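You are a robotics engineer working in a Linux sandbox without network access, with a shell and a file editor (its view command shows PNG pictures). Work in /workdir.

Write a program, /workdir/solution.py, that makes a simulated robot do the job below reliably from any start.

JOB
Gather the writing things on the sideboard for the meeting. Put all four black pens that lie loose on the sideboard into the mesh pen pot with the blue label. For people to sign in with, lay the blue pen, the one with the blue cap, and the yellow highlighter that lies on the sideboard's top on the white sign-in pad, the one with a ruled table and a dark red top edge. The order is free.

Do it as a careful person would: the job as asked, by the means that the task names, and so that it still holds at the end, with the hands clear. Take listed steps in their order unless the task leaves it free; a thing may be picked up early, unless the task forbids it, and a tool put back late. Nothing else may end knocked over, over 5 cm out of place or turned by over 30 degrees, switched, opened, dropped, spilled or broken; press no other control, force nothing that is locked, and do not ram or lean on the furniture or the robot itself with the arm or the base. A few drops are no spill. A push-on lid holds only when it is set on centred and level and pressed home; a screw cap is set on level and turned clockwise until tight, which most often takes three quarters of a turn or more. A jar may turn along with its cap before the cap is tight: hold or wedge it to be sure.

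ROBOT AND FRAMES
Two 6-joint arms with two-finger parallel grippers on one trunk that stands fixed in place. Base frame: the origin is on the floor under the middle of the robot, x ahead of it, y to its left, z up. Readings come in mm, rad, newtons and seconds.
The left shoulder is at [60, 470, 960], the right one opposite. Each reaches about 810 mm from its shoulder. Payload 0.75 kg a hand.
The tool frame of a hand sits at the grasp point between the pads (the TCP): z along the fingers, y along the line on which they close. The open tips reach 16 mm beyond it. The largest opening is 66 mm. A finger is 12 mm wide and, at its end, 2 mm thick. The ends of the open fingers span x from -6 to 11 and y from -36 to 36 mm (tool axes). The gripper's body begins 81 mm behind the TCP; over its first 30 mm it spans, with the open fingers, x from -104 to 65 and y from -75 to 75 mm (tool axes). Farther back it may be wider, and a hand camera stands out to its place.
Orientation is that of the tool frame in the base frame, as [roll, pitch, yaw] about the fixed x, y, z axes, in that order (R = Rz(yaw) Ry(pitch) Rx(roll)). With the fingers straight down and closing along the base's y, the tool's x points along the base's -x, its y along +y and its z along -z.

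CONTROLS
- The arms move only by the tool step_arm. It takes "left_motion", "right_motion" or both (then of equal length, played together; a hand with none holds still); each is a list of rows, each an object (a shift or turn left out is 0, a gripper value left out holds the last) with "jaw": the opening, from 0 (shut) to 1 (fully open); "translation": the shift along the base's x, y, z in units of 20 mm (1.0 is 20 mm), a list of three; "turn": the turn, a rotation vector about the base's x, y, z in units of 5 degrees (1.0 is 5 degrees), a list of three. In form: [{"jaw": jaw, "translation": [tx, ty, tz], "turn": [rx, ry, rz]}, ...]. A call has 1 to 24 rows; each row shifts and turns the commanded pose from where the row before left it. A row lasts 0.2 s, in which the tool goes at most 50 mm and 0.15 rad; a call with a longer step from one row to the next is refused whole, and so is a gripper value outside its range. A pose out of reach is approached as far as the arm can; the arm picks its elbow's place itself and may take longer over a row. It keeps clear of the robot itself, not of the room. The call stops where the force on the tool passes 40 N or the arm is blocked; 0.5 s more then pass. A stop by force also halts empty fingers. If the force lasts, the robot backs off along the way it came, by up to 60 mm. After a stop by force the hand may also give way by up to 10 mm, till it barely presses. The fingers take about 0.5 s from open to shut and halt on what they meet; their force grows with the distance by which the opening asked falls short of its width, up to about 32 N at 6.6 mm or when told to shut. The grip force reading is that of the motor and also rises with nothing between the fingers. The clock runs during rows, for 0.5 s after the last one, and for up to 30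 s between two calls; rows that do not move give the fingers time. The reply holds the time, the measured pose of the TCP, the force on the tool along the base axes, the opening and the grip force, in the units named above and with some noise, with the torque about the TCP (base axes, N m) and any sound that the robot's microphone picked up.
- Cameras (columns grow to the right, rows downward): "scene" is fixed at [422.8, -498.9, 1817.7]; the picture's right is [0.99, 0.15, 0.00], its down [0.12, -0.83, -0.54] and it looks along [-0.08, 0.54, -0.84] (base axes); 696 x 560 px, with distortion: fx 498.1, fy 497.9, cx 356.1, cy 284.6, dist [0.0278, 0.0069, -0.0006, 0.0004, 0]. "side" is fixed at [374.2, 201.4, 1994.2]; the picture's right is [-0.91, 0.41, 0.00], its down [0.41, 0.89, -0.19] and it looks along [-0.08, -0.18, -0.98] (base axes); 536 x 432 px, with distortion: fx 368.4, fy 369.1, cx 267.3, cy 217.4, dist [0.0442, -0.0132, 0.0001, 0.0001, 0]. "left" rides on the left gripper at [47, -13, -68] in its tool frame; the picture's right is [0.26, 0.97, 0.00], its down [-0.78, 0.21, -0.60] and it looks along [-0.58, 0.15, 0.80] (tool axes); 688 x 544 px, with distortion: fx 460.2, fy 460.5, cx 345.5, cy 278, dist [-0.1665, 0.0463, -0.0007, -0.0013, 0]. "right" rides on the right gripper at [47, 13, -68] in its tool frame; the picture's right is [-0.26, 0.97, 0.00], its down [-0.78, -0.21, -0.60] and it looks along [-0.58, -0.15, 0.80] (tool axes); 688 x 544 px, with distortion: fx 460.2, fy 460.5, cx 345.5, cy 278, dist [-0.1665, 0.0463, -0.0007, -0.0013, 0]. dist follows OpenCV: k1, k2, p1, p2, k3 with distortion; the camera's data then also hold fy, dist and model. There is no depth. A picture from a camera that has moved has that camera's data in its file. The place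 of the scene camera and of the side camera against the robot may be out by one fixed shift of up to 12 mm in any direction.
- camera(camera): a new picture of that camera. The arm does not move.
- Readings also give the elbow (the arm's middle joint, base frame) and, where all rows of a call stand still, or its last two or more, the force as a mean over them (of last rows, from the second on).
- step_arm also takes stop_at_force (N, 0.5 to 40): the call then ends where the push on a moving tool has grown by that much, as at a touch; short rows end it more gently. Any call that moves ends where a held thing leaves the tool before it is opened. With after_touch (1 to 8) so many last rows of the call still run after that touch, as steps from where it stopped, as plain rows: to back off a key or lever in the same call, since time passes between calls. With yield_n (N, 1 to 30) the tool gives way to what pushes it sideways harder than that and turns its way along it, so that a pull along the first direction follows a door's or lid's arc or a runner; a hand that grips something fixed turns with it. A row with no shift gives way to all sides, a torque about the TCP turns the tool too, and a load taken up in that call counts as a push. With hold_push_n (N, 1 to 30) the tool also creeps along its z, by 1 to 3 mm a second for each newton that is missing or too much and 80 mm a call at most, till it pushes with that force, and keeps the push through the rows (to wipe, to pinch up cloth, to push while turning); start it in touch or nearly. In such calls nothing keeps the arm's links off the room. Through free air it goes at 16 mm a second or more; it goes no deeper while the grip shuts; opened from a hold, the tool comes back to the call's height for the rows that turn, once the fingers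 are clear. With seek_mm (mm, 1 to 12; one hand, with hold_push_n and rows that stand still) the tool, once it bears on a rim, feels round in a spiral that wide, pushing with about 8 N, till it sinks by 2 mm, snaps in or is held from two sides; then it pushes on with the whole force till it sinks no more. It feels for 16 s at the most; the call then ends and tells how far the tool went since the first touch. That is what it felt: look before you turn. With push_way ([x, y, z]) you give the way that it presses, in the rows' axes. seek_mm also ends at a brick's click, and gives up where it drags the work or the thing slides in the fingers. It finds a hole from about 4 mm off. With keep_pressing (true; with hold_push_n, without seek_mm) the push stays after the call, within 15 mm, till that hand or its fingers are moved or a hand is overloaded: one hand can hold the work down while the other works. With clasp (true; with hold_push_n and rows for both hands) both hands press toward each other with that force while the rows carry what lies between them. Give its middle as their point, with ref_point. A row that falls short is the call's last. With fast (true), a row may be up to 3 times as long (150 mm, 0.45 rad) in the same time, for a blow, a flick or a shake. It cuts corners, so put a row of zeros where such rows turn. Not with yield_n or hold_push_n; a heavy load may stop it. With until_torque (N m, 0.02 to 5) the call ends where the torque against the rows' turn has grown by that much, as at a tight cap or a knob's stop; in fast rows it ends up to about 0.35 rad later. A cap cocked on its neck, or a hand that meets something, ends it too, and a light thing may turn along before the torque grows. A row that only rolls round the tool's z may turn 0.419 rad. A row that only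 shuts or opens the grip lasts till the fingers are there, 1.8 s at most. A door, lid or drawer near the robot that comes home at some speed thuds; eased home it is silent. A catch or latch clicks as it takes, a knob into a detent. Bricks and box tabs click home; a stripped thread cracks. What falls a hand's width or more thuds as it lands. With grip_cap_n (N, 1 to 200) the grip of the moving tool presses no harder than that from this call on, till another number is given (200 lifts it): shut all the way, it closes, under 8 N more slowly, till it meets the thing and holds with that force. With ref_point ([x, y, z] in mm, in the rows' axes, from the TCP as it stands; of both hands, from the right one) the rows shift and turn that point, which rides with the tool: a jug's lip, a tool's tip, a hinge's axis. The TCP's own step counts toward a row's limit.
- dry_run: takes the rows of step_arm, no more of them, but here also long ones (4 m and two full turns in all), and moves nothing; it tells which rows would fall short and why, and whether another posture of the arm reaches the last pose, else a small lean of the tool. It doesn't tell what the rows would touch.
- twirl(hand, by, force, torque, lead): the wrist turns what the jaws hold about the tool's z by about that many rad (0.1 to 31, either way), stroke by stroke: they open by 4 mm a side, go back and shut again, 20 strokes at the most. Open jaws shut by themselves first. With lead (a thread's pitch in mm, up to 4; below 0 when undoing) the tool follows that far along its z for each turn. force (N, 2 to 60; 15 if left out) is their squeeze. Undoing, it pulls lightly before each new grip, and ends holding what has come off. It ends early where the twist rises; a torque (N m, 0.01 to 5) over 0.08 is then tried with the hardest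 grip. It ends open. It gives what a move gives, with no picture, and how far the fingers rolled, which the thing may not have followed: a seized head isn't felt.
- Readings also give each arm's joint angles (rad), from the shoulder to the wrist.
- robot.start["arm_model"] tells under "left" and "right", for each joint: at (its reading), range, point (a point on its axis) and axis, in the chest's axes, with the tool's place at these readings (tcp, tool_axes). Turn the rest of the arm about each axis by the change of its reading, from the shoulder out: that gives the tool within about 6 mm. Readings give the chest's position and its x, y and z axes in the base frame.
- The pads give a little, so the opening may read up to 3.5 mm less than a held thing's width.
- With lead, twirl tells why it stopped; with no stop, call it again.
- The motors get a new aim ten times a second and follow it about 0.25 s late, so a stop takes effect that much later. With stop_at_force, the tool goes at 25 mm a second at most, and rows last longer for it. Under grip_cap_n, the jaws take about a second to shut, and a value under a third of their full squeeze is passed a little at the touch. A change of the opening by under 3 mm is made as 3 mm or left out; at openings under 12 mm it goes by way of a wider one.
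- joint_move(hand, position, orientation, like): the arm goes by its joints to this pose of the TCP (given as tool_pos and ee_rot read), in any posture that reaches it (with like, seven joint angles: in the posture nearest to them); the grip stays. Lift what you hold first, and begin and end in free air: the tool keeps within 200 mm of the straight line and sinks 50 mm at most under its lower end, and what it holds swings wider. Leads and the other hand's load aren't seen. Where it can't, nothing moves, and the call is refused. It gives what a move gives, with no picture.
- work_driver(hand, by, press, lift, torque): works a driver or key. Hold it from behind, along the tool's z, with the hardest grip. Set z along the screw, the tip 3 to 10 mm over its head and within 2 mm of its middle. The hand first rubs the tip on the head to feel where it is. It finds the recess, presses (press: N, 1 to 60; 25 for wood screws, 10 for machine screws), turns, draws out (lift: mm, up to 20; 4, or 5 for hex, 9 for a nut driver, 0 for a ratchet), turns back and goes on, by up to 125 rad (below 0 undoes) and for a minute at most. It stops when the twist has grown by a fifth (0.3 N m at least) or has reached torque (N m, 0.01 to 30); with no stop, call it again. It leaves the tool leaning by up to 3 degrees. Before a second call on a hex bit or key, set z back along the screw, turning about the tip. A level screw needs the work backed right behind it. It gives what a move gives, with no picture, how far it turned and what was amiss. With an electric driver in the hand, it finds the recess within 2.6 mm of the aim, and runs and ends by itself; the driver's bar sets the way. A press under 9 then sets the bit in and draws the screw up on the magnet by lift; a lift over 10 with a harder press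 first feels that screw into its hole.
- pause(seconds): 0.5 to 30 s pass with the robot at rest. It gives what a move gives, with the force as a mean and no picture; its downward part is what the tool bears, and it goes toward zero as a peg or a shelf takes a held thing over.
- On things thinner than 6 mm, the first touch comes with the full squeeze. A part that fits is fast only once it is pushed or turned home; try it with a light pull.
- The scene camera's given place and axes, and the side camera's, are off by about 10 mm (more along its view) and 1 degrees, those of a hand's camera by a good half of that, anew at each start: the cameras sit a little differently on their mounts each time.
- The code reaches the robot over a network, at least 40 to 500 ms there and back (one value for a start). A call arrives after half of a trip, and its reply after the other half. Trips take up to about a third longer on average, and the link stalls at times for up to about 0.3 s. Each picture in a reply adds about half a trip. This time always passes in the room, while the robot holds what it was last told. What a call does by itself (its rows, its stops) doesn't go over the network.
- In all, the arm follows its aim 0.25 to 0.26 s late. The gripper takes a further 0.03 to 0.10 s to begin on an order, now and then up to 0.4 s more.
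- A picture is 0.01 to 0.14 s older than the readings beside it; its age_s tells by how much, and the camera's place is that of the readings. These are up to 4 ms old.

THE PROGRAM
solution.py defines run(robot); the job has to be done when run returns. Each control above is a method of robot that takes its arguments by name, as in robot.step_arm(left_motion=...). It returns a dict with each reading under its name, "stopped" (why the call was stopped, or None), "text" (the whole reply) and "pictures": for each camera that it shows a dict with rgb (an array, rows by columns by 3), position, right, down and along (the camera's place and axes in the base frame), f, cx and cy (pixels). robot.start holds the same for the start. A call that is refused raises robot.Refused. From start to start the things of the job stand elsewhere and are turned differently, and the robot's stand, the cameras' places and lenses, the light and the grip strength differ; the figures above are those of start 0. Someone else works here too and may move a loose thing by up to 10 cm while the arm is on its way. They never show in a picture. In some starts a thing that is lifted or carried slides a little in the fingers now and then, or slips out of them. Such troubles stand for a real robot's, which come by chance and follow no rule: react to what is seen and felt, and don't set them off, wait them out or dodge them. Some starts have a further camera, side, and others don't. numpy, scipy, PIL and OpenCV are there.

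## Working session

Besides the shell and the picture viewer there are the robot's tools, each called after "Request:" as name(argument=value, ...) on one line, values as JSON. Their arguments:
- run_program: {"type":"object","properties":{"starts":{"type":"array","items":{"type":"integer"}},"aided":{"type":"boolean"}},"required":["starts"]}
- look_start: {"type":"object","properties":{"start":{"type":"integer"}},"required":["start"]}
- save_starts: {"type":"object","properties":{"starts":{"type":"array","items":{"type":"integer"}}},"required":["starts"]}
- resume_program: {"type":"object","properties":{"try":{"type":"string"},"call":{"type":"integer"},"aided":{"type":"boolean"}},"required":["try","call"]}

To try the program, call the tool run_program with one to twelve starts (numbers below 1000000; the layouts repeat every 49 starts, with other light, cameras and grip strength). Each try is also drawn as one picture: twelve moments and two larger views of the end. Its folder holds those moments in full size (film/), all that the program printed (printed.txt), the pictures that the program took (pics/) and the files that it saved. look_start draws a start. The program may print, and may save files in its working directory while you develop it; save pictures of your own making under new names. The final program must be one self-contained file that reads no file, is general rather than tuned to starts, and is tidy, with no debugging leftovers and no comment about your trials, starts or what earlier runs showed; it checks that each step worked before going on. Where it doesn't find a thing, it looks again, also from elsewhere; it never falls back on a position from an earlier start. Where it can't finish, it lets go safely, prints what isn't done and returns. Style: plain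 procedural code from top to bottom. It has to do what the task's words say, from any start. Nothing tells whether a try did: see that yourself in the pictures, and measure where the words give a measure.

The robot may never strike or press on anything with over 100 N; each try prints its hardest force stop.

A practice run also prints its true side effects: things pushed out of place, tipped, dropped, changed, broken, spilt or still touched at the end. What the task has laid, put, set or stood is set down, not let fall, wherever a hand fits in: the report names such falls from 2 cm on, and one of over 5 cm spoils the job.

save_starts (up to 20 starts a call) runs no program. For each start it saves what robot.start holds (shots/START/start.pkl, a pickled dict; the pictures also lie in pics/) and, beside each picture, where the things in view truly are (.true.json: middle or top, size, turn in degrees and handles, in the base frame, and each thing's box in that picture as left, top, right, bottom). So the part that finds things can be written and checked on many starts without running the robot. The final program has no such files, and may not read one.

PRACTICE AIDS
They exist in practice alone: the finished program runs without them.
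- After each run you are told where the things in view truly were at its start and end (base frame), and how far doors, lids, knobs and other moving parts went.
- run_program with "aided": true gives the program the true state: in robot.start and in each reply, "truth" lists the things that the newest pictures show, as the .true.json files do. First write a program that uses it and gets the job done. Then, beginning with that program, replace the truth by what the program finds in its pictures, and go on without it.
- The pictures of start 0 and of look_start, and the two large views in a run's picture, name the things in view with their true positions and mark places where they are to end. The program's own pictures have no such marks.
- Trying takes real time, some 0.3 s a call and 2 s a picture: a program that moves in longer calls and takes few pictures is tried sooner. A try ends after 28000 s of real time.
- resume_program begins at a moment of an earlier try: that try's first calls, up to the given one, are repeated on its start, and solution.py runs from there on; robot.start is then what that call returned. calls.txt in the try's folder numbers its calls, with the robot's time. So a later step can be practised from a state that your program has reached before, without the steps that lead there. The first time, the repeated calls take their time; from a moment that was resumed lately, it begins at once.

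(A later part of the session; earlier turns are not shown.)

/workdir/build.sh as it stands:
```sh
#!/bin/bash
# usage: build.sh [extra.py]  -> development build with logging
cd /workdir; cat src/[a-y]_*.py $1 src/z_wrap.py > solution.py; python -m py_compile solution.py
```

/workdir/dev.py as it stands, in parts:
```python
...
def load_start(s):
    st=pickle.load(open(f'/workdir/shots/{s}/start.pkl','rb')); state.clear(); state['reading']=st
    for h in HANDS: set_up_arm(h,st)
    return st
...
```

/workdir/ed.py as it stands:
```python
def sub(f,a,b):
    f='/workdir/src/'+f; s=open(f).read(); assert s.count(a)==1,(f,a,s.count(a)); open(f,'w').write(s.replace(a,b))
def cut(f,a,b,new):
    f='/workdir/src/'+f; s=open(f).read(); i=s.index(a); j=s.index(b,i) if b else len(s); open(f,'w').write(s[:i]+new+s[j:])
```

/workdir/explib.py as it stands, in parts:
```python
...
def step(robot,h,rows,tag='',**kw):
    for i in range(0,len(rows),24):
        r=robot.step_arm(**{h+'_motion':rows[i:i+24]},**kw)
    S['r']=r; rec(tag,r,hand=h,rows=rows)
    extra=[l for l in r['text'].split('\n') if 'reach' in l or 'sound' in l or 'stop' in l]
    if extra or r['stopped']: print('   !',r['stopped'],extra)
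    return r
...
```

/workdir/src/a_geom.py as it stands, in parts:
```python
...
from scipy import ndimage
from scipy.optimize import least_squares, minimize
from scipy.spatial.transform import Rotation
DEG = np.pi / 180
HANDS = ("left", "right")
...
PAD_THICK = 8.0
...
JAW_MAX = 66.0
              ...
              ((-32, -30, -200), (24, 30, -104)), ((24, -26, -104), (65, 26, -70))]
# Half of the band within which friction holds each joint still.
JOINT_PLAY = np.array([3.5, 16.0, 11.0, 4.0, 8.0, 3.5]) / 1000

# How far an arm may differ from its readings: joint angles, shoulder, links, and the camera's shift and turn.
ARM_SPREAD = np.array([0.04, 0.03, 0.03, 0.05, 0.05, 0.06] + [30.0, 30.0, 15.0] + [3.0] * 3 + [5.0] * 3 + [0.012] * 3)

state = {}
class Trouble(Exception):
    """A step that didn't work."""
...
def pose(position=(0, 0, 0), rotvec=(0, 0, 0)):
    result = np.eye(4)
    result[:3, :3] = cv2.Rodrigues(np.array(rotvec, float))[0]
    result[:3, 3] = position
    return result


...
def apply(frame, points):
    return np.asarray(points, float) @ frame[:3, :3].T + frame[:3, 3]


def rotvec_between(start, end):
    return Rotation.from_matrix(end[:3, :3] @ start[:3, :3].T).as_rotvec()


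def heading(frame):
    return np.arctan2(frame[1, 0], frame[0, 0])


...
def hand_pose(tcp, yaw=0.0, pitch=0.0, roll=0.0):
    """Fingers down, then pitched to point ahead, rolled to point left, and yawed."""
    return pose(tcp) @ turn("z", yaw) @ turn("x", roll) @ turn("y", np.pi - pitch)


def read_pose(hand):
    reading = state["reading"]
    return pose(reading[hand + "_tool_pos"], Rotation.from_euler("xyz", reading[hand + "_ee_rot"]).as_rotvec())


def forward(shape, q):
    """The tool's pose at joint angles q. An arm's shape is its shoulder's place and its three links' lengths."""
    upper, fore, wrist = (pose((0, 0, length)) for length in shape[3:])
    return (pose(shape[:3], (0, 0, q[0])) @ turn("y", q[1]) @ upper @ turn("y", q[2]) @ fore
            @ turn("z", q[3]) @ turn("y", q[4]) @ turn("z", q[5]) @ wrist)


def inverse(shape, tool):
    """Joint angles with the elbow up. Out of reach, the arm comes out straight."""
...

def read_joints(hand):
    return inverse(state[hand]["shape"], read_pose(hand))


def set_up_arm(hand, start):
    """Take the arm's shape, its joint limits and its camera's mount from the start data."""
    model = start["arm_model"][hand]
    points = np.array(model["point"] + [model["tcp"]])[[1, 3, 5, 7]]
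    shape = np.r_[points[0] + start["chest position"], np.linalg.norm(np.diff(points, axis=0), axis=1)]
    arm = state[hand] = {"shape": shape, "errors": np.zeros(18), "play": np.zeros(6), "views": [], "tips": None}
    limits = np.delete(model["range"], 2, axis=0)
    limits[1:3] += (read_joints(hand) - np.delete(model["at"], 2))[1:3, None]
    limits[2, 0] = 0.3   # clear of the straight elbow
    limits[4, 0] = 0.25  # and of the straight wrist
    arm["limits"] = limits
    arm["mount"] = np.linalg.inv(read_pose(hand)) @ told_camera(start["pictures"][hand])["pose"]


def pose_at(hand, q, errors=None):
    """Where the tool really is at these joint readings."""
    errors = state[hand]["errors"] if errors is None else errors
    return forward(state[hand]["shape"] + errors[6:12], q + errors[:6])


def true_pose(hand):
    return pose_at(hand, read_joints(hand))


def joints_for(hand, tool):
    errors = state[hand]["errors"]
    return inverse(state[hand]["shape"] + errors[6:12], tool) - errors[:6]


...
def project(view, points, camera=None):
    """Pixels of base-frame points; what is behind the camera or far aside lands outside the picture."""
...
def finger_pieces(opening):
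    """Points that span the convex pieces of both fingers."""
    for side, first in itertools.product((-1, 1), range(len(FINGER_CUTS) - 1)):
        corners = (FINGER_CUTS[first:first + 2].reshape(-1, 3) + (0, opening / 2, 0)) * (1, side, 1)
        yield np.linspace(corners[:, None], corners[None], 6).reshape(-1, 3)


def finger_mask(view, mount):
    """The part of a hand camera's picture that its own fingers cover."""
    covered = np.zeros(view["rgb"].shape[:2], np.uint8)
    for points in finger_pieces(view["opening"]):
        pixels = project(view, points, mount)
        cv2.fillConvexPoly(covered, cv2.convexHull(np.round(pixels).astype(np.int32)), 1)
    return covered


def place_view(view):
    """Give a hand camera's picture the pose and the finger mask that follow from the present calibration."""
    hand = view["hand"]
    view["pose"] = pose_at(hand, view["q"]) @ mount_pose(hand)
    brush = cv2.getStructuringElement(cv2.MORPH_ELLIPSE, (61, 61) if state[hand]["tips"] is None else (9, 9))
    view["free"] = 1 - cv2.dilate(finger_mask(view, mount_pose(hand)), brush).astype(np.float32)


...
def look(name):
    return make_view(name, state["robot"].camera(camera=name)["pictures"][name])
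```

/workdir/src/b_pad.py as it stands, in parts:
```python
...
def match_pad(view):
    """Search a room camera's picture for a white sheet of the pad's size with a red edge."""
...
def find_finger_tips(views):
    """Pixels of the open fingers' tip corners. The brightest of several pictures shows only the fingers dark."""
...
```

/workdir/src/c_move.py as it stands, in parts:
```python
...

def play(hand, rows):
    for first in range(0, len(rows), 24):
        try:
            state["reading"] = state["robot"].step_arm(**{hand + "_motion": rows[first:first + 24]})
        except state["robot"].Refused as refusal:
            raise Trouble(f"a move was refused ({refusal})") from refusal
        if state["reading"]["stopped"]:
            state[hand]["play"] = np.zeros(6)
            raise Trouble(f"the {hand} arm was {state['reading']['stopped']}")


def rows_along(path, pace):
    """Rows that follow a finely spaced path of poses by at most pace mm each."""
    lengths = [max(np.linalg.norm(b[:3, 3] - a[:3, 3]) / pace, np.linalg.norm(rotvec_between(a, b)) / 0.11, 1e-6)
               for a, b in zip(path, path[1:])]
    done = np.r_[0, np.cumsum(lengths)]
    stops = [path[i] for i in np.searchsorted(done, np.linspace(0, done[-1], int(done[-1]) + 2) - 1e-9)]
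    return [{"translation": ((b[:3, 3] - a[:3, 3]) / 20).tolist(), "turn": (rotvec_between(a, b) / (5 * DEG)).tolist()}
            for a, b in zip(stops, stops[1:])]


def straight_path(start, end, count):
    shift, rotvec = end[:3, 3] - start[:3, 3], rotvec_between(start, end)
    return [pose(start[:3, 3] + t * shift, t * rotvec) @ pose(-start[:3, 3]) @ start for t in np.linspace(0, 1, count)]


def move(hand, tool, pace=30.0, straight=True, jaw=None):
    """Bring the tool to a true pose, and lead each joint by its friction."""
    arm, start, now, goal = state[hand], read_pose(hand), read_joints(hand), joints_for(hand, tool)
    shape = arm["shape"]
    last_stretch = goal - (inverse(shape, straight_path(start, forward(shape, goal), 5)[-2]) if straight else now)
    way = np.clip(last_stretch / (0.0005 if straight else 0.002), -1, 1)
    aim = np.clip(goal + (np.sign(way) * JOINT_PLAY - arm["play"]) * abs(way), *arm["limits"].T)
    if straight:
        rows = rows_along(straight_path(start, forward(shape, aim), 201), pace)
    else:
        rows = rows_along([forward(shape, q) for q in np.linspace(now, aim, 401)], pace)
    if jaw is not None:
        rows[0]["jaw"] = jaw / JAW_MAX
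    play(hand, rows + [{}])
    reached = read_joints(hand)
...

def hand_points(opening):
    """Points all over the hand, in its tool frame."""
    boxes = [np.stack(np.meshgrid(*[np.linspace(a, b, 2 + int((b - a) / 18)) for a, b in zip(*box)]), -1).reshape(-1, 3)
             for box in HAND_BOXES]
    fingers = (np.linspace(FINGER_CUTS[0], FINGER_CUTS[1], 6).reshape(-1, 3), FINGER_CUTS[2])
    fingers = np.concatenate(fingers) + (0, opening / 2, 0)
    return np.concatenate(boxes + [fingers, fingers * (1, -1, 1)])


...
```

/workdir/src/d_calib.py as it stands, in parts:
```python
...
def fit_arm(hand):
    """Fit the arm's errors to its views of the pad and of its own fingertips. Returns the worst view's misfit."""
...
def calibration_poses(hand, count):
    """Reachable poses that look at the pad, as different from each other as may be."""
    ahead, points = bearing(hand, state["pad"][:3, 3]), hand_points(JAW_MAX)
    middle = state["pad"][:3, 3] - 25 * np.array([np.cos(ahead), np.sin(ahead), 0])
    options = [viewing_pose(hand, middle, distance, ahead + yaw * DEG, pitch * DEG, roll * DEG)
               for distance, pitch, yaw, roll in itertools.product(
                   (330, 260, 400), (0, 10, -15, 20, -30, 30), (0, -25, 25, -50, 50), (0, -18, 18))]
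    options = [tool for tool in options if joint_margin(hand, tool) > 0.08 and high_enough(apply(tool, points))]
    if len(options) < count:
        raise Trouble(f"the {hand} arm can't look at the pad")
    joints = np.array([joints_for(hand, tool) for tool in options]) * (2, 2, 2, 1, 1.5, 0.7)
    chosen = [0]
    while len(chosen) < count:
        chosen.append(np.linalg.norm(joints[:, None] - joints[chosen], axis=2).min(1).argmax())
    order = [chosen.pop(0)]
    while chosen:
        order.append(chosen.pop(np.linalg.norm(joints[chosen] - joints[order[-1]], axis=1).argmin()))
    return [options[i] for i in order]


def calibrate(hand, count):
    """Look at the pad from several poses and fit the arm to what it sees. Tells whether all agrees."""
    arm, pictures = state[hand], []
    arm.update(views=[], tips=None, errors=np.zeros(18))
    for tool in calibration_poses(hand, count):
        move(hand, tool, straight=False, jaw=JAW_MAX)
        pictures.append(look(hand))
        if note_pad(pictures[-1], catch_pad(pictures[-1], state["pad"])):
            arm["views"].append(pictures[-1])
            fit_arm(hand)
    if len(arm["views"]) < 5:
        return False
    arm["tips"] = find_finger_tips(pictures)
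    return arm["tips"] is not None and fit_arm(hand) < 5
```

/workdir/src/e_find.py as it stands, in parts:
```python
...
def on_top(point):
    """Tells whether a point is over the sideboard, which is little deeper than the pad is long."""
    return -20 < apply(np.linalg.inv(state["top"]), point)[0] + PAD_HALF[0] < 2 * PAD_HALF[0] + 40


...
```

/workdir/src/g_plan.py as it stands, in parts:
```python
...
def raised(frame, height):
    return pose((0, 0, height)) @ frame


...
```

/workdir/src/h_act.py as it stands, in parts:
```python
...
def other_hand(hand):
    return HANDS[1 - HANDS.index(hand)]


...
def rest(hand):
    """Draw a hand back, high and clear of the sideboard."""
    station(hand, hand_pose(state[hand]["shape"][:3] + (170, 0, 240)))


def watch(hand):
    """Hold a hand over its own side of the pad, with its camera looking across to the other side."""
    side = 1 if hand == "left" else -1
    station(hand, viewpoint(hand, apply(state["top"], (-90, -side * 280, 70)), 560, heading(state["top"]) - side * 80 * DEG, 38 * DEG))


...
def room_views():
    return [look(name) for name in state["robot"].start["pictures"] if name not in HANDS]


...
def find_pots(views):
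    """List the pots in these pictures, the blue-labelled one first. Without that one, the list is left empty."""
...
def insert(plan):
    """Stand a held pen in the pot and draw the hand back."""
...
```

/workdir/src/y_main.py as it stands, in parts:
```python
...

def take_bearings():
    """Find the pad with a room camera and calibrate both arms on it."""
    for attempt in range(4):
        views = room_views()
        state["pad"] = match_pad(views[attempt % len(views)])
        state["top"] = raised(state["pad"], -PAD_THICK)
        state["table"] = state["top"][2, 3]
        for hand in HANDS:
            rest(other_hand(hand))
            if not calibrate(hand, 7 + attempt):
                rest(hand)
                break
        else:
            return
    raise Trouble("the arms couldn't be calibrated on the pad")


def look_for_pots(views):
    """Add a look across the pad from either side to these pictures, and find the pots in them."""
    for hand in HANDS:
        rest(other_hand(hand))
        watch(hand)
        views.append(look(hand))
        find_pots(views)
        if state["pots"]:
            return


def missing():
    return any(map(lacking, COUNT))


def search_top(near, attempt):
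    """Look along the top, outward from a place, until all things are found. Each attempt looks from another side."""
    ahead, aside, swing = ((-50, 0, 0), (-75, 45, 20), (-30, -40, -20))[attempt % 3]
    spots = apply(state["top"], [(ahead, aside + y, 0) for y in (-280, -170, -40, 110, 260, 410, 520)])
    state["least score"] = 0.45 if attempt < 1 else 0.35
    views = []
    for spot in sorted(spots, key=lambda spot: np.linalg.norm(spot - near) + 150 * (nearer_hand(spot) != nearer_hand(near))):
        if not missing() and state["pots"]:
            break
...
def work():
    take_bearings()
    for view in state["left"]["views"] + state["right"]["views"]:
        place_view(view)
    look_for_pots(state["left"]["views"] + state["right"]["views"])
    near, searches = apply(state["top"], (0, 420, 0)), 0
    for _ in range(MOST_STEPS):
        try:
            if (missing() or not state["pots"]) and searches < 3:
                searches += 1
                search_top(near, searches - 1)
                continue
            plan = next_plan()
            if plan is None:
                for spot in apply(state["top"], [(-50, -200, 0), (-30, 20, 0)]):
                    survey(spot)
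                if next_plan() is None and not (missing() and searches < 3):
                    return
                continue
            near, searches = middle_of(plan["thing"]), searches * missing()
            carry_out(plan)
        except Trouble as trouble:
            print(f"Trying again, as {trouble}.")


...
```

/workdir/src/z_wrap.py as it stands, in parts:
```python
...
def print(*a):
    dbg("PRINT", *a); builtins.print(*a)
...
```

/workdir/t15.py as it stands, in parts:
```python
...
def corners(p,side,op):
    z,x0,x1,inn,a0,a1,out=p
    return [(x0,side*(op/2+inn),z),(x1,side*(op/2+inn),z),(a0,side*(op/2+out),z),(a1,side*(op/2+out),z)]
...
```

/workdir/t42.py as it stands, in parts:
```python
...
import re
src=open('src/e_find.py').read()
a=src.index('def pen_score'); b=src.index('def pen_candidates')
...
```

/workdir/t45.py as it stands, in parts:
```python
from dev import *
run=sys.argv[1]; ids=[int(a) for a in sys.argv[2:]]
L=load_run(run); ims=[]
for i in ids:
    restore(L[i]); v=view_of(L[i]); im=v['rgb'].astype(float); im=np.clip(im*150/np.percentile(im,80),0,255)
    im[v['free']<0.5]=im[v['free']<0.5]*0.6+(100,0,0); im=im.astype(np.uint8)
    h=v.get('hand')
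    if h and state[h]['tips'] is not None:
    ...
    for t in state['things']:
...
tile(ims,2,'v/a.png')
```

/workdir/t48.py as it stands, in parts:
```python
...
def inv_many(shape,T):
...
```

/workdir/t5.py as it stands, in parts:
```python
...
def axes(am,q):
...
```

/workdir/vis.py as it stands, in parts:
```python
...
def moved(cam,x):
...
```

```bash
cd /workdir && cat > t49.py <<'EOF'
from t48 import *
import re
def sag(q,p):
    a=q[...,1]; b=a+q[...,2]; c=b+q[...,4]*np.cos(q[...,3]); s=np.zeros_like(q)
    s[...,1]=p[6]*np.sin(a)+p[7]*np.sin(b)+p[10]*np.sin(c); s[...,2]=p[8]*np.sin(b); s[...,4]=p[9]*np.sin(c); return s/1000
def sim(d,p,gain,out=None):
    shape=d['shape']; play=p[:6]/1000; q=inverse(shape,d['first']); cmd=forward(shape,q-sag(q,p)); E=[]
    for m in d['moves']:
        P=m['path']; T=np.repeat(cmd[None],len(P),0)
        T[:,:3,3]+=P[:,:3,3]-P[0,:3,3]; T[:,:3,:3]=P[:,:3,:3]@P[0,:3,:3].T@cmd[:3,:3]
        Q=inv_many(shape,T); s=sag(Q,p); C=Q+s; q=inverse(shape,m['before']); pl=np.repeat(play[None],len(Q),0)
        pl[:,1]+=p[11]*s[:,1]
        for k in range(1,len(C)): q=np.clip(q,C[k]-pl[k],C[k]+pl[k])
        pred=forward(shape,q); e=m['after'][:3,3]-pred[:3,3]; w=rotvec_between(pred,m['after']); cmd=T[-1]
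        if np.abs(P[-1]-P[0]).max()>0.01:
            cmd=pose(cmd[:3,3]+gain*e,gain*w)@pose(-cmd[:3,3])@cmd
            if m['low']>14 and len(P)<25: E.append(np.r_[e,w*100,m['low'],np.linalg.norm(P[-1,:3,3]-P[0,:3,3])])
    return np.array(E)
p0=np.array([2.7,19,7.7,3,3.5,3.3,23,9,7,3,6,0.0])
def rep(p,g):
    E=np.concatenate([sim(d,p,g) for d in D]); near=(E[:,6]<45)&(E[:,7]<60)
    print(g,np.sqrt((E[:,:6]**2).mean(0)),'near',near.sum(),np.sqrt((E[near,:3]**2).mean(0)),np.percentile(abs(E[near,2]),[50,90,99]),np.percentile(abs(E[:,2]),[50,90,99,100]))
for g in (0,0.15,0.3,0.5,1): rep(p0,g)
f=least_squares(lambda p:np.r_[np.concatenate([sim(d,p,0.25)[:,:6].ravel() for d in D]),(p-p0)/20],p0,loss='soft_l1',max_nfev=6,diff_step=None,x_scale=[1]*11+[0.05]); print(f.x)
for g in (0.15,0.25,0.4): rep(f.x,g)
E=[]
for r in set(d['run'] for d in D):
    for l in open(f'runs/{r}/out.txt'):
        m=re.search(r'move \w+ \[(.*?)\] err \[(.*?)\]',l)
        if m: E.append([float(x) for x in (m[1]+' '+m[2]).split()])
E=np.array(E); near=(E[:,2]>27)&(E[:,2]<62); print('now',np.sqrt((E[:,3:]**2).mean(0)),np.sqrt((E[near,3:]**2).mean(0)),np.percentile(abs(E[near,5]),[50,90,99]))
EOF
time python t49.py
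```

```text
0 [1.44 1.16 2.59 0.43 0.57 0.45] near 279 [1.32 1.07 2.77] [ 1.81  4.07 10.11] [ 1.49  4.    7.61 22.72]
0.15 [1.06 0.93 2.17 0.37 0.49 0.32] near 279 [0.82 0.78 1.99] [1.13 2.99 6.4 ] [ 1.2   3.21  6.39 23.05]
0.3 [1.06 0.93 2.21 0.37 0.49 0.32] near 279 [0.77 0.79 1.87] [1.1  3.08 5.4 ] [ 1.17  3.23  6.65 22.31]
0.5 [1.09 0.97 2.3  0.38 0.51 0.33] near 279 [0.76 0.82 1.91] [1.13 3.04 5.39] [ 1.23  3.39  6.84 21.36]
1 [1.26 1.14 2.64 0.44 0.59 0.39] near 279 [0.91 0.94 2.2 ] [1.11 3.72 6.62] [ 1.37  4.08  8.2  23.21]
[ 2.28  8.77  7.43  2.15  3.26  2.92 18.86 13.06  6.63  4.18  4.22  0.47]
0.15 [1.02 0.91 1.86 0.35 0.44 0.32] near 279 [0.79 0.75 1.65] [0.69 2.19 6.02] [ 0.79  2.44  6.37 25.27]
0.25 [1.01 0.91 1.84 0.34 0.44 0.32] near 279 [0.75 0.75 1.55] [0.71 2.22 5.43] [ 0.78  2.5   6.2  24.63]
0.4 [1.02 0.92 1.9  0.34 0.44 0.32] near 279 [0.73 0.76 1.58] [0.78 2.31 5.73] [ 0.83  2.69  5.92 23.59]
now [2.32 2.25 6.2 ] [1.41 1.36 4.28] [ 1.7   6.04 18.43]
real	0m39.901s
user	0m40.484s
sys	0m0.063s
```

```bash
cd /workdir && python - <<'EOF'
from ed import *
sub('a_geom.py','''# Half of the band within which friction holds each joint still.
JOINT_PLAY = np.array([3.5, 16.0, 11.0, 4.0, 8.0, 3.5]) / 1000
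''','''# Half of the band within which friction holds each unloaded joint still.
JOINT_PLAY = np.array([2.3, 8.8, 7.4, 2.2, 3.3, 2.9]) / 1000
''')
sub('a_geom.py','+ [5.0] * 3 + [0.012] * 3)','+ [5.0, 5.0, 9.0] + [0.012] * 3)')
sub('a_geom.py','from scipy.optimize import least_squares, minimize','from scipy.optimize import least_squares')
sub('a_geom.py','''"errors": np.zeros(18), "play": np.zeros(6), "views": [], "tips": None}
''','''"errors": np.zeros(18), "views": [], "tips": None}
    arm["command"] = forward(shape, read_joints(hand) - sag(read_joints(hand)))
''')
sub('a_geom.py','''def read_joints(hand):''','''def sag(q):
    """How far the arm's weight draws each joint away from its aim."""
    upper, fore, wrist = np.sin([q[1], q[1] + q[2], q[1] + q[2] + q[4] * np.cos(q[3])])
    return np.array([0, 19 * upper + 13 * fore + 4 * wrist, 6.6 * fore, 0, 4.2 * wrist, 0]) / 1000


def joint_play(q):
    return JOINT_PLAY + abs(sag(q)) * (0, 0.47, 0, 0, 0, 0)


def read_joints(hand):''')
sub('a_geom.py','''def heading(frame):''','''def toward(start, end, share):
    """The pose that lies so far along the straight way from one pose to another."""
    return moved(start, share * (end[:3, 3] - start[:3, 3]), share * rotvec_between(start, end))


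def heading(frame):''') if 0 else None
sub('a_geom.py','''def heading(frame):''','''def step_between(start, end):
    """Shift and turn from one pose to another, in the base's axes."""
    return np.r_[end[:3, 3] - start[:3, 3], Rotation.from_matrix(end[:3, :3] @ start[:3, :3].T).as_rotvec()]


def stepped(frame, step):
    return pose(frame[:3, 3] + step[:3], step[3:]) @ pose(-frame[:3, 3]) @ frame


def heading(frame):''')
cut('a_geom.py','def rotvec_between','def step_between','')
sub('a_geom.py','''        yield np.linspace(corners[:, None], corners[None], 6).reshape(-1, 3)''','''        yield np.linspace(corners[:, None], corners[None], 12).reshape(-1, 3)''')
sub('a_geom.py','''        pixels = project(view, points, mount)
        cv2.fillConvexPoly''','''        pixels = project(view, points[apply(np.linalg.inv(mount), points)[:, 2] > 4], mount)
        cv2.fillConvexPoly''')
cut('c_move.py','def play(hand','def hand_points','''def play(hand, rows):
    for first in range(0, len(rows), 24):
        try:
            state["reading"] = state["robot"].step_arm(**{hand + "_motion": rows[first:first + 24]})
        except state["robot"].Refused as refusal:
            raise Trouble(f"a move was refused ({refusal})") from refusal
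        if state["reading"]["stopped"]:
            state[hand]["command"] = read_pose(hand)
            raise Trouble(f"the {hand} arm was {state['reading']['stopped']}")


def rows_along(path, pace):
    """Rows that follow a finely spaced path of poses by at most pace mm each."""
    steps = np.array([step_between(a, b) for a, b in zip(path, path[1:])])
    lengths = np.maximum(np.linalg.norm(steps[:, :3], axis=1) / pace, np.linalg.norm(steps[:, 3:], axis=1) / 0.11)
    done = np.r_[0, np.cumsum(lengths + 1e-6)]
    stops = [path[i] for i in np.searchsorted(done, np.linspace(0, done[-1], int(done[-1]) + 2) - 1e-9)]
    steps = [step_between(a, b) for a, b in zip(stops, stops[1:])]
    return [{"translation": (step[:3] / 20).tolist(), "turn": (step[3:] / (5 * DEG)).tolist()} for step in steps]


def path_to(hand, aim, straight, count):
    """Poses from the commanded one to that at these joint angles, in a straight line or by turning the joints evenly."""
    start, shape = state[hand]["command"], state[hand]["shape"]
    if straight:
        return [stepped(start, step) for step in np.linspace(np.zeros(6), step_between(start, forward(shape, aim)), count)]
    return [forward(shape, q) for q in np.linspace(inverse(shape, start), aim, count)]


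def aim_for(hand, goal, straight):
    """The joint angles to command so that sag and friction leave the arm at the goal; and where it should come to rest."""
    leads, rests = np.linspace(-1, 1, 81)[:, None] * joint_play(goal), read_joints(hand)
    for share, tool in zip(np.linspace(0, 1, 13)[1:], path_to(hand, goal - sag(goal), straight, 13)[1:]):
        q = inverse(state[hand]["shape"], tool)
        rests = np.clip(rests, *(q + sag(q) + share * leads + side * joint_play(q) for side in (-1, 1)))
    best = (abs(rests - goal) + 0.02 * abs(leads)).argmin(0), range(6)
    return goal - sag(goal) + leads[best], rests[best]


def move(hand, tool, pace=30.0, straight=True, jaw=None):
    """Bring the tool to a true pose. A part of each miss goes into what is known of the commanded pose."""
    arm = state[hand]
    aim, expected = aim_for(hand, np.clip(joints_for(hand, tool), *arm["limits"].T), straight)
    path = path_to(hand, aim, straight, 301)
    rows = rows_along(path, pace)
    if jaw is not None:
        rows[0]["jaw"] = jaw / JAW_MAX
    play(hand, rows + [{}])
    arm["command"] = stepped(path[-1], step_between(forward(arm["shape"], expected), read_pose(hand)) / 4)
    if np.linalg.norm(true_pose(hand)[:3, 3] - tool[:3, 3]) > 45:
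        raise Trouble(f"the {hand} arm didn't get there")


''')
sub('d_calib.py','''    """Reachable poses that look at the pad, as different from each other as may be."""''','''    """Joint angles at which a hand looks at the pad, as different from each other as may be."""''')
sub('d_calib.py','''    joints = np.array([joints_for(hand, tool) for tool in options]) * (2, 2, 2, 1, 1.5, 0.7)
''','''    options = np.array([joints_for(hand, tool) for tool in options])
    joints = options * (2, 2, 2, 1, 1.5, 0.7)
''')
sub('d_calib.py','    return [options[i] for i in order]','    return options[order]')
sub('d_calib.py','''    for tool in calibration_poses(hand, count):
        move(hand, tool, straight=False, jaw=JAW_MAX)''','''    for q in calibration_poses(hand, count):
        move(hand, pose_at(hand, q), straight=False, jaw=JAW_MAX)''')
sub('e_find.py','return -20 < apply(','return -8 < apply(')
EOF
grep -n "rotvec_between\|straight_path\|\"play\"" src/*.py; python t45.py 011_start37 48 66; python - <<'EOF'
import sys; sys.path.insert(0,'/workdir')
from dev import *
st=load_start(0)
t0=time.time()
for h in HANDS:
    tool=hand_pose((450,100 if h=='left' else -100,1000),0.3,0.3)
    for s in (True,False):
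        aim,exp=aim_for(h,joints_for(h,tool),s); print((aim-joints_for(h,tool))*1000,(exp-joints_for(h,tool))*1000,len(rows_along(path_to(h,aim,s,301),30)))
print(time.time()-t0)
EOF
```

```text
[ -2.3   -5.42 -14.     2.2    2.4   -2.9 ] [ 0.   -0.14 -0.01  0.   -0.02  0.  ] 15
[ -2.3   -5.42 -14.     2.2   -4.03  -2.9 ] [ 0.   -0.14 -0.01  0.    0.14  0.  ] 16
[ -2.3   -4.77 -13.99  -2.2   -4.44  -2.9 ] [ 0.   -0.13  0.01  0.    0.13  0.  ] 10
[-2.3  -4.77  0.81 -2.2  -4.44 -2.9 ] [ 0.   -0.13  0.01  0.    0.13  0.  ] 10
0.13420724868774414
```

View /workdir/v/a.png

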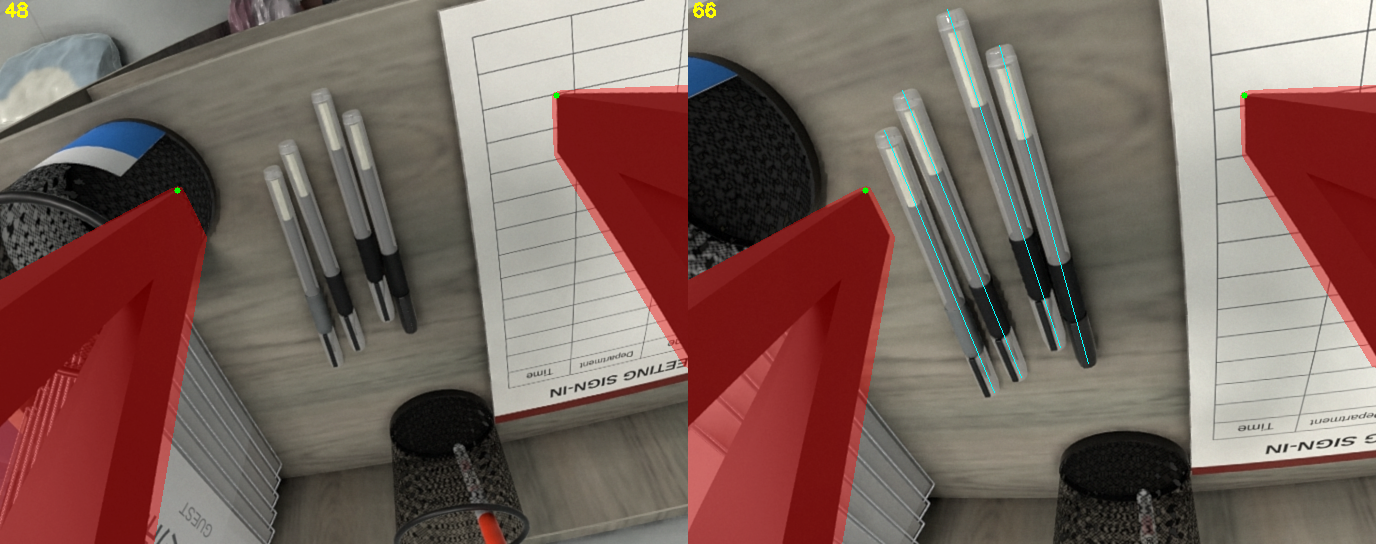

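```bash
cd /workdir && python - <<'EOF'
from ed import *
cut('y_main.py','def take_bearings','def missing','''def take_bearings():
    """Find the pad with a room camera and calibrate both arms on it."""
    for attempt in range(5):
        views = room_views()
        state["pad"] = match_pad(views[attempt % len(views)])
        state["top"] = raised(state["pad"], -PAD_THICK)
        state["table"] = state["top"][2, 3]
        try:
            for hand in HANDS:
                rest(other_hand(hand))
                calibrate(hand, 7 + attempt)
            return
        except Trouble as trouble:
            print(f"Trying again, as {trouble}.")
            withdraw()
    raise Trouble("the arms couldn't be calibrated on the pad")


def withdraw():
    for hand in HANDS:
        try:
            rest(hand)
        except Trouble as trouble:
            print(f"The {hand} hand isn't drawn back, as {trouble}.")


def look_for_pots(views):
    """Add a look across the pad from either side to these pictures, and find the pots in them."""
    for hand in HANDS:
        try:
            rest(other_hand(hand))
            watch(hand)
            views.append(look(hand))
        except Trouble as trouble:
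            print(f"A look failed: {trouble}.")
        find_pots(views)
        if state["pots"]:
            return


''')
sub('y_main.py','''    for view in state["left"]["views"] + state["right"]["views"]:
        place_view(view)
''','')
sub('y_main.py','''    for hand in HANDS:
        try:
            rest(hand)
        except Trouble as trouble:
            print(f"The {hand} hand stays where it is, as {trouble}.")
''','''    withdraw()
''')
sub('d_calib.py','''and fit the arm to what it sees. Tells whether all agrees."""''','''and fit the arm to what it sees."""''')
sub('d_calib.py','''        return False
    arm["tips"] = find_finger_tips(pictures)
    return arm["tips"] is not None and fit_arm(hand) < 5
''','''        raise Trouble(f"the {hand} camera didn't see enough of the pad")
    arm["tips"] = find_finger_tips(pictures)
    if arm["tips"] is None or fit_arm(hand) > 5:
        raise Trouble(f"the {hand} camera's pictures don't agree")
    for view in arm["views"]:
        place_view(view)
''')
EOF
./build.sh
```

```text
(no output)
```

Request:
run_program(starts=[0,37,59,73,103,1019], aided=true)

```text
start 0: the program ran to its end; ended at 433 s after 216 calls; force stops 0; side effects: none; picture: runs/012_start0/film.png
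truly, at the start (base frame, mm): gel pen middle [480.0, -226.0, 905.0], turned 88.0 degrees; blue-labelled pen pot middle [412.0, -322.0, 949.0], turned 84.0 degrees; gel pen middle [469.0, -211.0, 905.0], turned 90.0 degrees; gel pen middle [449.0, -187.0, 905.0], turned 90.0 degrees; gel pen middle [463.0, -175.0, 905.0], turned 91.0 degrees; gel pen middle [397.0, 97.0, 905.0], turned -90.0 degrees; sign-in pad middle [510.0, -21.0, 904.0], turned -90.0 degrees; highlighter middle [391.0, 397.0, 908.0], turned -90.0 degrees; highlighter cap middle [343.0, 397.0, 909.0], turned -90.0 degrees; start key middle [512.0, 601.0, 919.0], slid to -0.0 (shut 0.0, open 2.0); pen cap middle [511.0, -187.0, 906.0], turned 90.0 degrees; second key middle [512.0, 620.0, 919.0], slid to -0.0 (shut 0.0, open 2.0); guest sign middle [577.0, -351.0, 1029.0], turned -90.0 degrees; pen cap middle [525.0, -174.0, 906.0], turned 91.0 degrees; chair sign middle [577.0, -351.0, 1014.0], turned -90.0 degrees; minute key middle [512.0, 639.0, 919.0], slid to -0.0 (shut 0.0, open 2.0)
truly, at the end (base frame, mm): gel pen middle [428.0, -311.0, 971.0], turned -127.0 degrees; blue-labelled pen pot middle [413.0, -322.0, 949.0], turned 84.0 degrees; gel pen middle [413.0, -292.0, 979.0], turned -90.0 degrees; gel pen middle [425.0, -327.0, 970.0], turned -68.0 degrees; gel pen middle [425.0, -337.0, 971.0], turned -83.0 degrees; gel pen middle [490.0, -44.0, 913.0], turned -120.0 degrees; sign-in pad middle [510.0, -21.0, 904.0], turned -90.0 degrees; highlighter middle [488.0, 1.0, 916.0], turned -120.0 degrees; pen cap middle [389.0, -334.0, 921.0], turned -83.0 degrees; pen cap middle [387.0, -323.0, 921.0], turned -68.0 degrees; pen cap middle [399.0, -310.0, 921.0], turned -90.0 degrees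; pen cap middle [420.0, -346.0, 920.0], turned -127.0 degrees; printed paper slip middle [417.0, -508.0, 881.0], its own corners [[400.0, -483.0, 880.0], [400.0, -533.0, 880.0], [434.0, -533.0, 880.0], [434.0, -483.0, 880.0]], 100% lying open; guest sign middle [577.0, -351.0, 1029.0], turned -90.0 degrees; chair sign middle [577.0, -351.0, 1014.0], turned -90.0 degrees; observer sign middle [577.0, -351.0, 998.0], turned -90.0 degrees
truly, parts that move: start key slides from 0 (shut) to 2 (open) mm: -0 at the start, -0 to -0 on the way, -0 at the end; second key slides from 0 (shut) to 2 (open) mm: -0 at the start, -0 to -0 on the way, -0 at the end; minute key slides from 0 (shut) to 2 (open) mm: -0 at the start, -0 to -0 on the way, -0 at the end; left drawer slides from 0 (shut) to 230 (open) mm: 36 at the start, 36 to 36 on the way, 36 at the end; middle drawer slides from 0 (shut) to 230 (open) mm: 0 at the start, 0 to 0 on the way, 0 at the end
The job is done.

start 37: the program ran to its end; ended at 453 s after 254 calls; force stops 0; side effects: none; picture: runs/012_start37/film.png
truly, at the start (base frame, mm): gel pen middle [530.0, -276.0, 905.0], turned 88.0 degrees; blue-labelled pen pot middle [457.0, -348.0, 949.0], turned 12.0 degrees; gel pen middle [519.0, -261.0, 905.0], turned 90.0 degrees; gel pen middle [499.0, -237.0, 905.0], turned 90.0 degrees; gel pen middle [513.0, -225.0, 905.0], turned 91.0 degrees; gel pen middle [447.0, 47.0, 905.0], turned -90.0 degrees; sign-in pad middle [560.0, -71.0, 904.0], turned -90.0 degrees; highlighter middle [441.0, 347.0, 908.0], turned -90.0 degrees; highlighter cap middle [393.0, 347.0, 909.0], turned -90.0 degrees; guest sign middle [627.0, -401.0, 1029.0], turned -90.0 degrees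; start key middle [562.0, 551.0, 919.0], slid to -0.0 (shut 0.0, open 2.0); pen cap middle [561.0, -237.0, 906.0], turned 90.0 degrees; chair sign middle [627.0, -401.0, 1014.0], turned -90.0 degrees; second key middle [562.0, 570.0, 919.0], slid to -0.0 (shut 0.0, open 2.0); minute key middle [562.0, 588.0, 919.0], slid to -0.0 (shut 0.0, open 2.0); observer sign middle [627.0, -401.0, 998.0], turned -90.0 degrees
truly, at the end (base frame, mm): gel pen middle [451.0, -373.0, 977.0], turned -66.0 degrees; blue-labelled pen pot middle [457.0, -348.0, 949.0], turned 12.0 degrees; gel pen middle [473.0, -365.0, 973.0], turned 32.0 degrees; gel pen middle [474.0, -339.0, 971.0], turned -90.0 degrees; gel pen middle [465.0, -344.0, 973.0], turned -86.0 degrees; gel pen middle [566.0, -131.0, 913.0], turned -90.0 degrees; sign-in pad middle [562.0, -69.0, 904.0], turned -91.0 degrees; highlighter middle [514.0, -51.0, 916.0], turned -135.0 degrees; pen cap middle [441.0, -371.0, 920.0], turned 32.0 degrees; pen cap middle [431.0, -344.0, 921.0], turned -86.0 degrees; pen cap middle [447.0, -348.0, 921.0], turned -66.0 degrees; pen cap middle [440.0, -328.0, 921.0], turned -90.0 degrees; printed paper slip middle [467.0, -558.0, 881.0], its own corners [[450.0, -533.0, 880.0], [450.0, -583.0, 880.0], [484.0, -583.0, 880.0], [484.0, -533.0, 880.0]], 100% lying open; guest sign middle [627.0, -401.0, 1029.0], turned -90.0 degrees; chair sign middle [627.0, -401.0, 1014.0], turned -90.0 degrees; start key middle [562.0, 551.0, 919.0], slid to -0.0 (shut 0.0, open 2.0)
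truly, parts that move: start key slides from 0 (shut) to 2 (open) mm: -0 at the start, -0 to -0 on the way, -0 at the end; second key slides from 0 (shut) to 2 (open) mm: -0 at the start, -0 to -0 on the way, -0 at the end; minute key slides from 0 (shut) to 2 (open) mm: -0 at the start, -0 to -0 on the way, -0 at the end; middle drawer slides from 0 (shut) to 230 (open) mm: 0 at the start, 0 to 0 on the way, 0 at the end
The job is done.

start 59: the program ran to its end; ended at 414 s after 241 calls; force stops 0; side effects: none; picture: runs/012_start59/film.png
truly, at the start (base frame, mm): gel pen middle [580.0, -326.0, 905.0], turned 88.0 degrees; blue-labelled pen pot middle [505.0, -446.0, 949.0], turned 99.0 degrees; gel pen middle [569.0, -311.0, 905.0], turned 90.0 degrees; gel pen middle [549.0, -287.0, 905.0], turned 90.0 degrees; gel pen middle [563.0, -275.0, 905.0], turned 91.0 degrees; gel pen middle [497.0, -3.0, 905.0], turned -90.0 degrees; sign-in pad middle [610.0, -121.0, 904.0], turned -90.0 degrees; highlighter middle [491.0, 297.0, 908.0], turned -90.0 degrees; highlighter cap middle [443.0, 297.0, 909.0], turned -90.0 degrees; start key middle [612.0, 501.0, 919.0], slid to -0.0 (shut 0.0, open 2.0); second key middle [612.0, 520.0, 919.0], slid to -0.0 (shut 0.0, open 2.0); minute key middle [612.0, 538.0, 919.0], slid to -0.0 (shut 0.0, open 2.0); pen cap middle [434.0, -3.0, 906.0], turned -90.0 degrees; digital timer middle [620.0, 520.0, 909.0], turned -90.0 degrees; left drawer middle [543.0, 484.0, 788.0], slid to 36.0 (shut 0.0, open 230.0); pen cap middle [611.0, -287.0, 906.0], turned 90.0 degrees
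truly, at the end (base frame, mm): gel pen middle [527.0, -446.0, 972.0], turned -115.0 degrees; blue-labelled pen pot middle [505.0, -446.0, 949.0], turned 99.0 degrees; gel pen middle [519.0, -453.0, 976.0], turned -144.0 degrees; gel pen middle [506.0, -466.0, 972.0], turned -87.0 degrees; gel pen middle [517.0, -463.0, 974.0], turned -145.0 degrees; gel pen middle [615.0, -170.0, 913.0], turned -90.0 degrees; sign-in pad middle [610.0, -122.0, 904.0], turned -90.0 degrees; highlighter middle [544.0, -86.0, 916.0], turned -135.0 degrees; pen cap middle [479.0, -443.0, 921.0], turned -87.0 degrees; pen cap middle [491.0, -444.0, 921.0], turned -145.0 degrees; pen cap middle [498.0, -432.0, 921.0], turned -144.0 degrees; pen cap middle [504.0, -419.0, 921.0], turned -115.0 degrees; printed paper slip middle [517.0, -608.0, 881.0], its own corners [[500.0, -583.0, 880.0], [500.0, -633.0, 880.0], [534.0, -633.0, 880.0], [534.0, -583.0, 880.0]], 100% lying open
truly, parts that move: start key slides from 0 (shut) to 2 (open) mm: -0 at the start, -0 to -0 on the way, -0 at the end; second key slides from 0 (shut) to 2 (open) mm: -0 at the start, -0 to -0 on the way, -0 at the end; minute key slides from 0 (shut) to 2 (open) mm: -0 at the start, -0 to -0 on the way, -0 at the end; left drawer slides from 0 (shut) to 230 (open) mm: 36 at the start, 36 to 36 on the way, 36 at the end; middle drawer slides from 0 (shut) to 230 (open) mm: 0 at the start, 0 to 0 on the way, 0 at the end
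Trying again, as the left camera didn't see enough of the pad.
Trying again, as the left camera didn't see enough of the pad.
The job is done.

start 73: the program ran to its end; ended at 430 s after 215 calls; force stops 0; side effects: none; picture: runs/012_start73/film.png
truly, at the start (base frame, mm): gel pen middle [530.0, -276.0, 905.0], turned 88.0 degrees; blue-labelled pen pot middle [464.0, -360.0, 949.0], turned -93.0 degrees; gel pen middle [519.0, -261.0, 905.0], turned 90.0 degrees; gel pen middle [499.0, -237.0, 905.0], turned 90.0 degrees; gel pen middle [513.0, -225.0, 905.0], turned 91.0 degrees; gel pen middle [447.0, 47.0, 905.0], turned -90.0 degrees; sign-in pad middle [560.0, -71.0, 904.0], turned -90.0 degrees; highlighter middle [441.0, 347.0, 908.0], turned -90.0 degrees; highlighter cap middle [393.0, 347.0, 909.0], turned -90.0 degrees; start key middle [562.0, 551.0, 919.0], slid to -0.0 (shut 0.0, open 2.0); second key middle [562.0, 570.0, 919.0], slid to -0.0 (shut 0.0, open 2.0); minute key middle [562.0, 589.0, 919.0], slid to -0.0 (shut 0.0, open 2.0); pen cap middle [561.0, -237.0, 906.0], turned 90.0 degrees; pen cap middle [384.0, 47.0, 906.0], turned -90.0 degrees; digital timer middle [570.0, 570.0, 909.0], turned -90.0 degrees; pen cap middle [575.0, -224.0, 906.0], turned 91.0 degrees
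truly, at the end (base frame, mm): gel pen middle [485.0, -377.0, 977.0], turned -125.0 degrees; blue-labelled pen pot middle [464.0, -360.0, 949.0], turned -93.0 degrees; gel pen middle [478.0, -367.0, 970.0], turned 110.0 degrees; gel pen middle [473.0, -358.0, 972.0], turned -71.0 degrees; gel pen middle [480.0, -349.0, 971.0], turned -178.0 degrees; gel pen middle [566.0, -129.0, 913.0], turned -90.0 degrees; sign-in pad middle [561.0, -70.0, 904.0], turned -90.0 degrees; highlighter middle [512.0, -51.0, 916.0], turned -135.0 degrees; pen cap middle [441.0, -368.0, 919.0], turned 110.0 degrees; pen cap middle [438.0, -355.0, 921.0], turned -71.0 degrees; pen cap middle [459.0, -375.0, 921.0], turned -125.0 degrees; pen cap middle [445.0, -342.0, 920.0], turned -178.0 degrees; printed paper slip middle [467.0, -558.0, 881.0], its own corners [[450.0, -533.0, 880.0], [450.0, -583.0, 880.0], [484.0, -583.0, 880.0], [484.0, -533.0, 880.0]], 100% lying open; guest sign middle [627.0, -401.0, 1029.0], turned -90.0 degrees; chair sign middle [627.0, -401.0, 1014.0], turned -90.0 degrees
truly, parts that move: start key slides from 0 (shut) to 2 (open) mm: -0 at the start, -0 to -0 on the way, -0 at the end; second key slides from 0 (shut) to 2 (open) mm: -0 at the start, -0 to -0 on the way, -0 at the end; minute key slides from 0 (shut) to 2 (open) mm: -0 at the start, -0 to -0 on the way, -0 at the end; middle drawer slides from 0 (shut) to 230 (open) mm: 0 at the start, 0 to 0 on the way, 0 at the end
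The job is done.

start 103: the program ran to its end; ended at 387 s after 220 calls; force stops 0; side effects: none; picture: runs/012_start103/film.png
truly, at the start (base frame, mm): gel pen middle [480.0, -326.0, 905.0], turned 88.0 degrees; blue-labelled pen pot middle [400.0, -412.0, 949.0], turned -47.0 degrees; gel pen middle [469.0, -311.0, 905.0], turned 90.0 degrees; gel pen middle [449.0, -287.0, 905.0], turned 90.0 degrees; gel pen middle [463.0, -275.0, 905.0], turned 91.0 degrees; gel pen middle [397.0, -3.0, 905.0], turned -90.0 degrees; sign-in pad middle [510.0, -121.0, 904.0], turned -90.0 degrees; highlighter middle [391.0, 297.0, 908.0], turned -90.0 degrees; highlighter cap middle [343.0, 297.0, 909.0], turned -90.0 degrees; start key middle [512.0, 501.0, 919.0], slid to -0.0 (shut 0.0, open 2.0); second key middle [512.0, 520.0, 919.0], slid to -0.0 (shut 0.0, open 2.0); minute key middle [512.0, 539.0, 919.0], slid to -0.0 (shut 0.0, open 2.0); digital timer middle [520.0, 520.0, 909.0], turned -90.0 degrees; pen cap middle [511.0, -287.0, 906.0], turned 90.0 degrees; guest sign middle [577.0, -451.0, 1029.0], turned -90.0 degrees; chair sign middle [577.0, -451.0, 1014.0], turned -90.0 degrees
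truly, at the end (base frame, mm): gel pen middle [420.0, -427.0, 970.0], turned 26.0 degrees; blue-labelled pen pot middle [411.0, -413.0, 949.0], turned -49.0 degrees; gel pen middle [429.0, -405.0, 971.0], turned 47.0 degrees; gel pen middle [421.0, -413.0, 973.0], turned 144.0 degrees; gel pen middle [433.0, -417.0, 975.0], turned -134.0 degrees; gel pen middle [489.0, -159.0, 913.0], turned -120.0 degrees; sign-in pad middle [511.0, -120.0, 904.0], turned -90.0 degrees; highlighter middle [488.0, -101.0, 916.0], turned -135.0 degrees; pen cap middle [385.0, -417.0, 920.0], turned 26.0 degrees; pen cap middle [390.0, -406.0, 920.0], turned 144.0 degrees; pen cap middle [396.0, -393.0, 920.0], turned 47.0 degrees; pen cap middle [404.0, -405.0, 921.0], turned -134.0 degrees; guest sign middle [577.0, -451.0, 1029.0], turned -90.0 degrees; printed paper slip middle [417.0, -608.0, 881.0], its own corners [[400.0, -583.0, 880.0], [400.0, -633.0, 880.0], [434.0, -633.0, 880.0], [434.0, -583.0, 880.0]], 100% lying open; chair sign middle [577.0, -451.0, 1014.0], turned -90.0 degrees; observer sign middle [577.0, -451.0, 998.0], turned -90.0 degrees
truly, parts that move: start key slides from 0 (shut) to 2 (open) mm: -0 at the start, -0 to -0 on the way, -0 at the end; second key slides from 0 (shut) to 2 (open) mm: -0 at the start, -0 to -0 on the way, -0 at the end; minute key slides from 0 (shut) to 2 (open) mm: -0 at the start, -0 to -0 on the way, -0 at the end; middle drawer slides from 0 (shut) to 230 (open) mm: 0 at the start, 0 to 0 on the way, 0 at the end
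The job is done.

start 1019: the program ran to its end; ended at 422 s after 219 calls; force stops 0; side effects: none; picture: runs/012_start1019/film.png
truly, at the start (base frame, mm): gel pen middle [530.0, -276.0, 905.0], turned 88.0 degrees; blue-labelled pen pot middle [447.0, -368.0, 949.0], turned -115.0 degrees; gel pen middle [519.0, -261.0, 905.0], turned 90.0 degrees; gel pen middle [499.0, -237.0, 905.0], turned 90.0 degrees; gel pen middle [513.0, -225.0, 905.0], turned 91.0 degrees; gel pen middle [447.0, 47.0, 905.0], turned -90.0 degrees; sign-in pad middle [560.0, -71.0, 904.0], turned -90.0 degrees; highlighter middle [441.0, 347.0, 908.0], turned -90.0 degrees; highlighter cap middle [393.0, 347.0, 909.0], turned -90.0 degrees; start key middle [562.0, 551.0, 919.0], slid to -0.0 (shut 0.0, open 2.0); second key middle [562.0, 570.0, 919.0], slid to -0.0 (shut 0.0, open 2.0); minute key middle [562.0, 588.0, 919.0], slid to -0.0 (shut 0.0, open 2.0); digital timer middle [570.0, 570.0, 909.0], turned -90.0 degrees; pen cap middle [561.0, -237.0, 906.0], turned 90.0 degrees; pen cap middle [575.0, -224.0, 906.0], turned 91.0 degrees; pen cap middle [384.0, 47.0, 906.0], turned -90.0 degrees
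truly, at the end (base frame, mm): gel pen middle [463.0, -393.0, 977.0], turned -53.0 degrees; blue-labelled pen pot middle [450.0, -370.0, 949.0], turned -116.0 degrees; gel pen middle [468.0, -366.0, 971.0], turned 81.0 degrees; gel pen middle [459.0, -371.0, 973.0], turned -83.0 degrees; gel pen middle [458.0, -382.0, 973.0], turned -40.0 degrees; gel pen middle [564.0, -107.0, 913.0], turned -90.0 degrees; sign-in pad middle [560.0, -72.0, 904.0], turned -90.0 degrees; highlighter middle [513.0, -38.0, 916.0], turned -120.0 degrees; pen cap middle [425.0, -376.0, 921.0], turned -40.0 degrees; pen cap middle [426.0, -364.0, 921.0], turned -83.0 degrees; pen cap middle [438.0, -384.0, 921.0], turned -53.0 degrees; pen cap middle [438.0, -348.0, 920.0], turned 81.0 degrees; printed paper slip middle [467.0, -558.0, 881.0], its own corners [[450.0, -533.0, 880.0], [450.0, -583.0, 880.0], [484.0, -583.0, 880.0], [484.0, -533.0, 880.0]], 100% lying open; guest sign middle [627.0, -401.0, 1029.0], turned -90.0 degrees; chair sign middle [627.0, -401.0, 1014.0], turned -90.0 degrees; observer sign middle [627.0, -401.0, 998.0], turned -90.0 degrees
truly, parts that move: start key slides from 0 (shut) to 2 (open) mm: -0 at the start, -0 to -0 on the way, -0 at the end; second key slides from 0 (shut) to 2 (open) mm: -0 at the start, -0 to -0 on the way, -0 at the end; minute key slides from 0 (shut) to 2 (open) mm: -0 at the start, -0 to -0 on the way, -0 at the end; left drawer slides from 0 (shut) to 230 (open) mm: 36 at the start, 36 to 36 on the way, 36 at the end; middle drawer slides from 0 (shut) to 230 (open) mm: 0 at the start, 0 to 0 on the way, 0 at the end
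The job is done.
```

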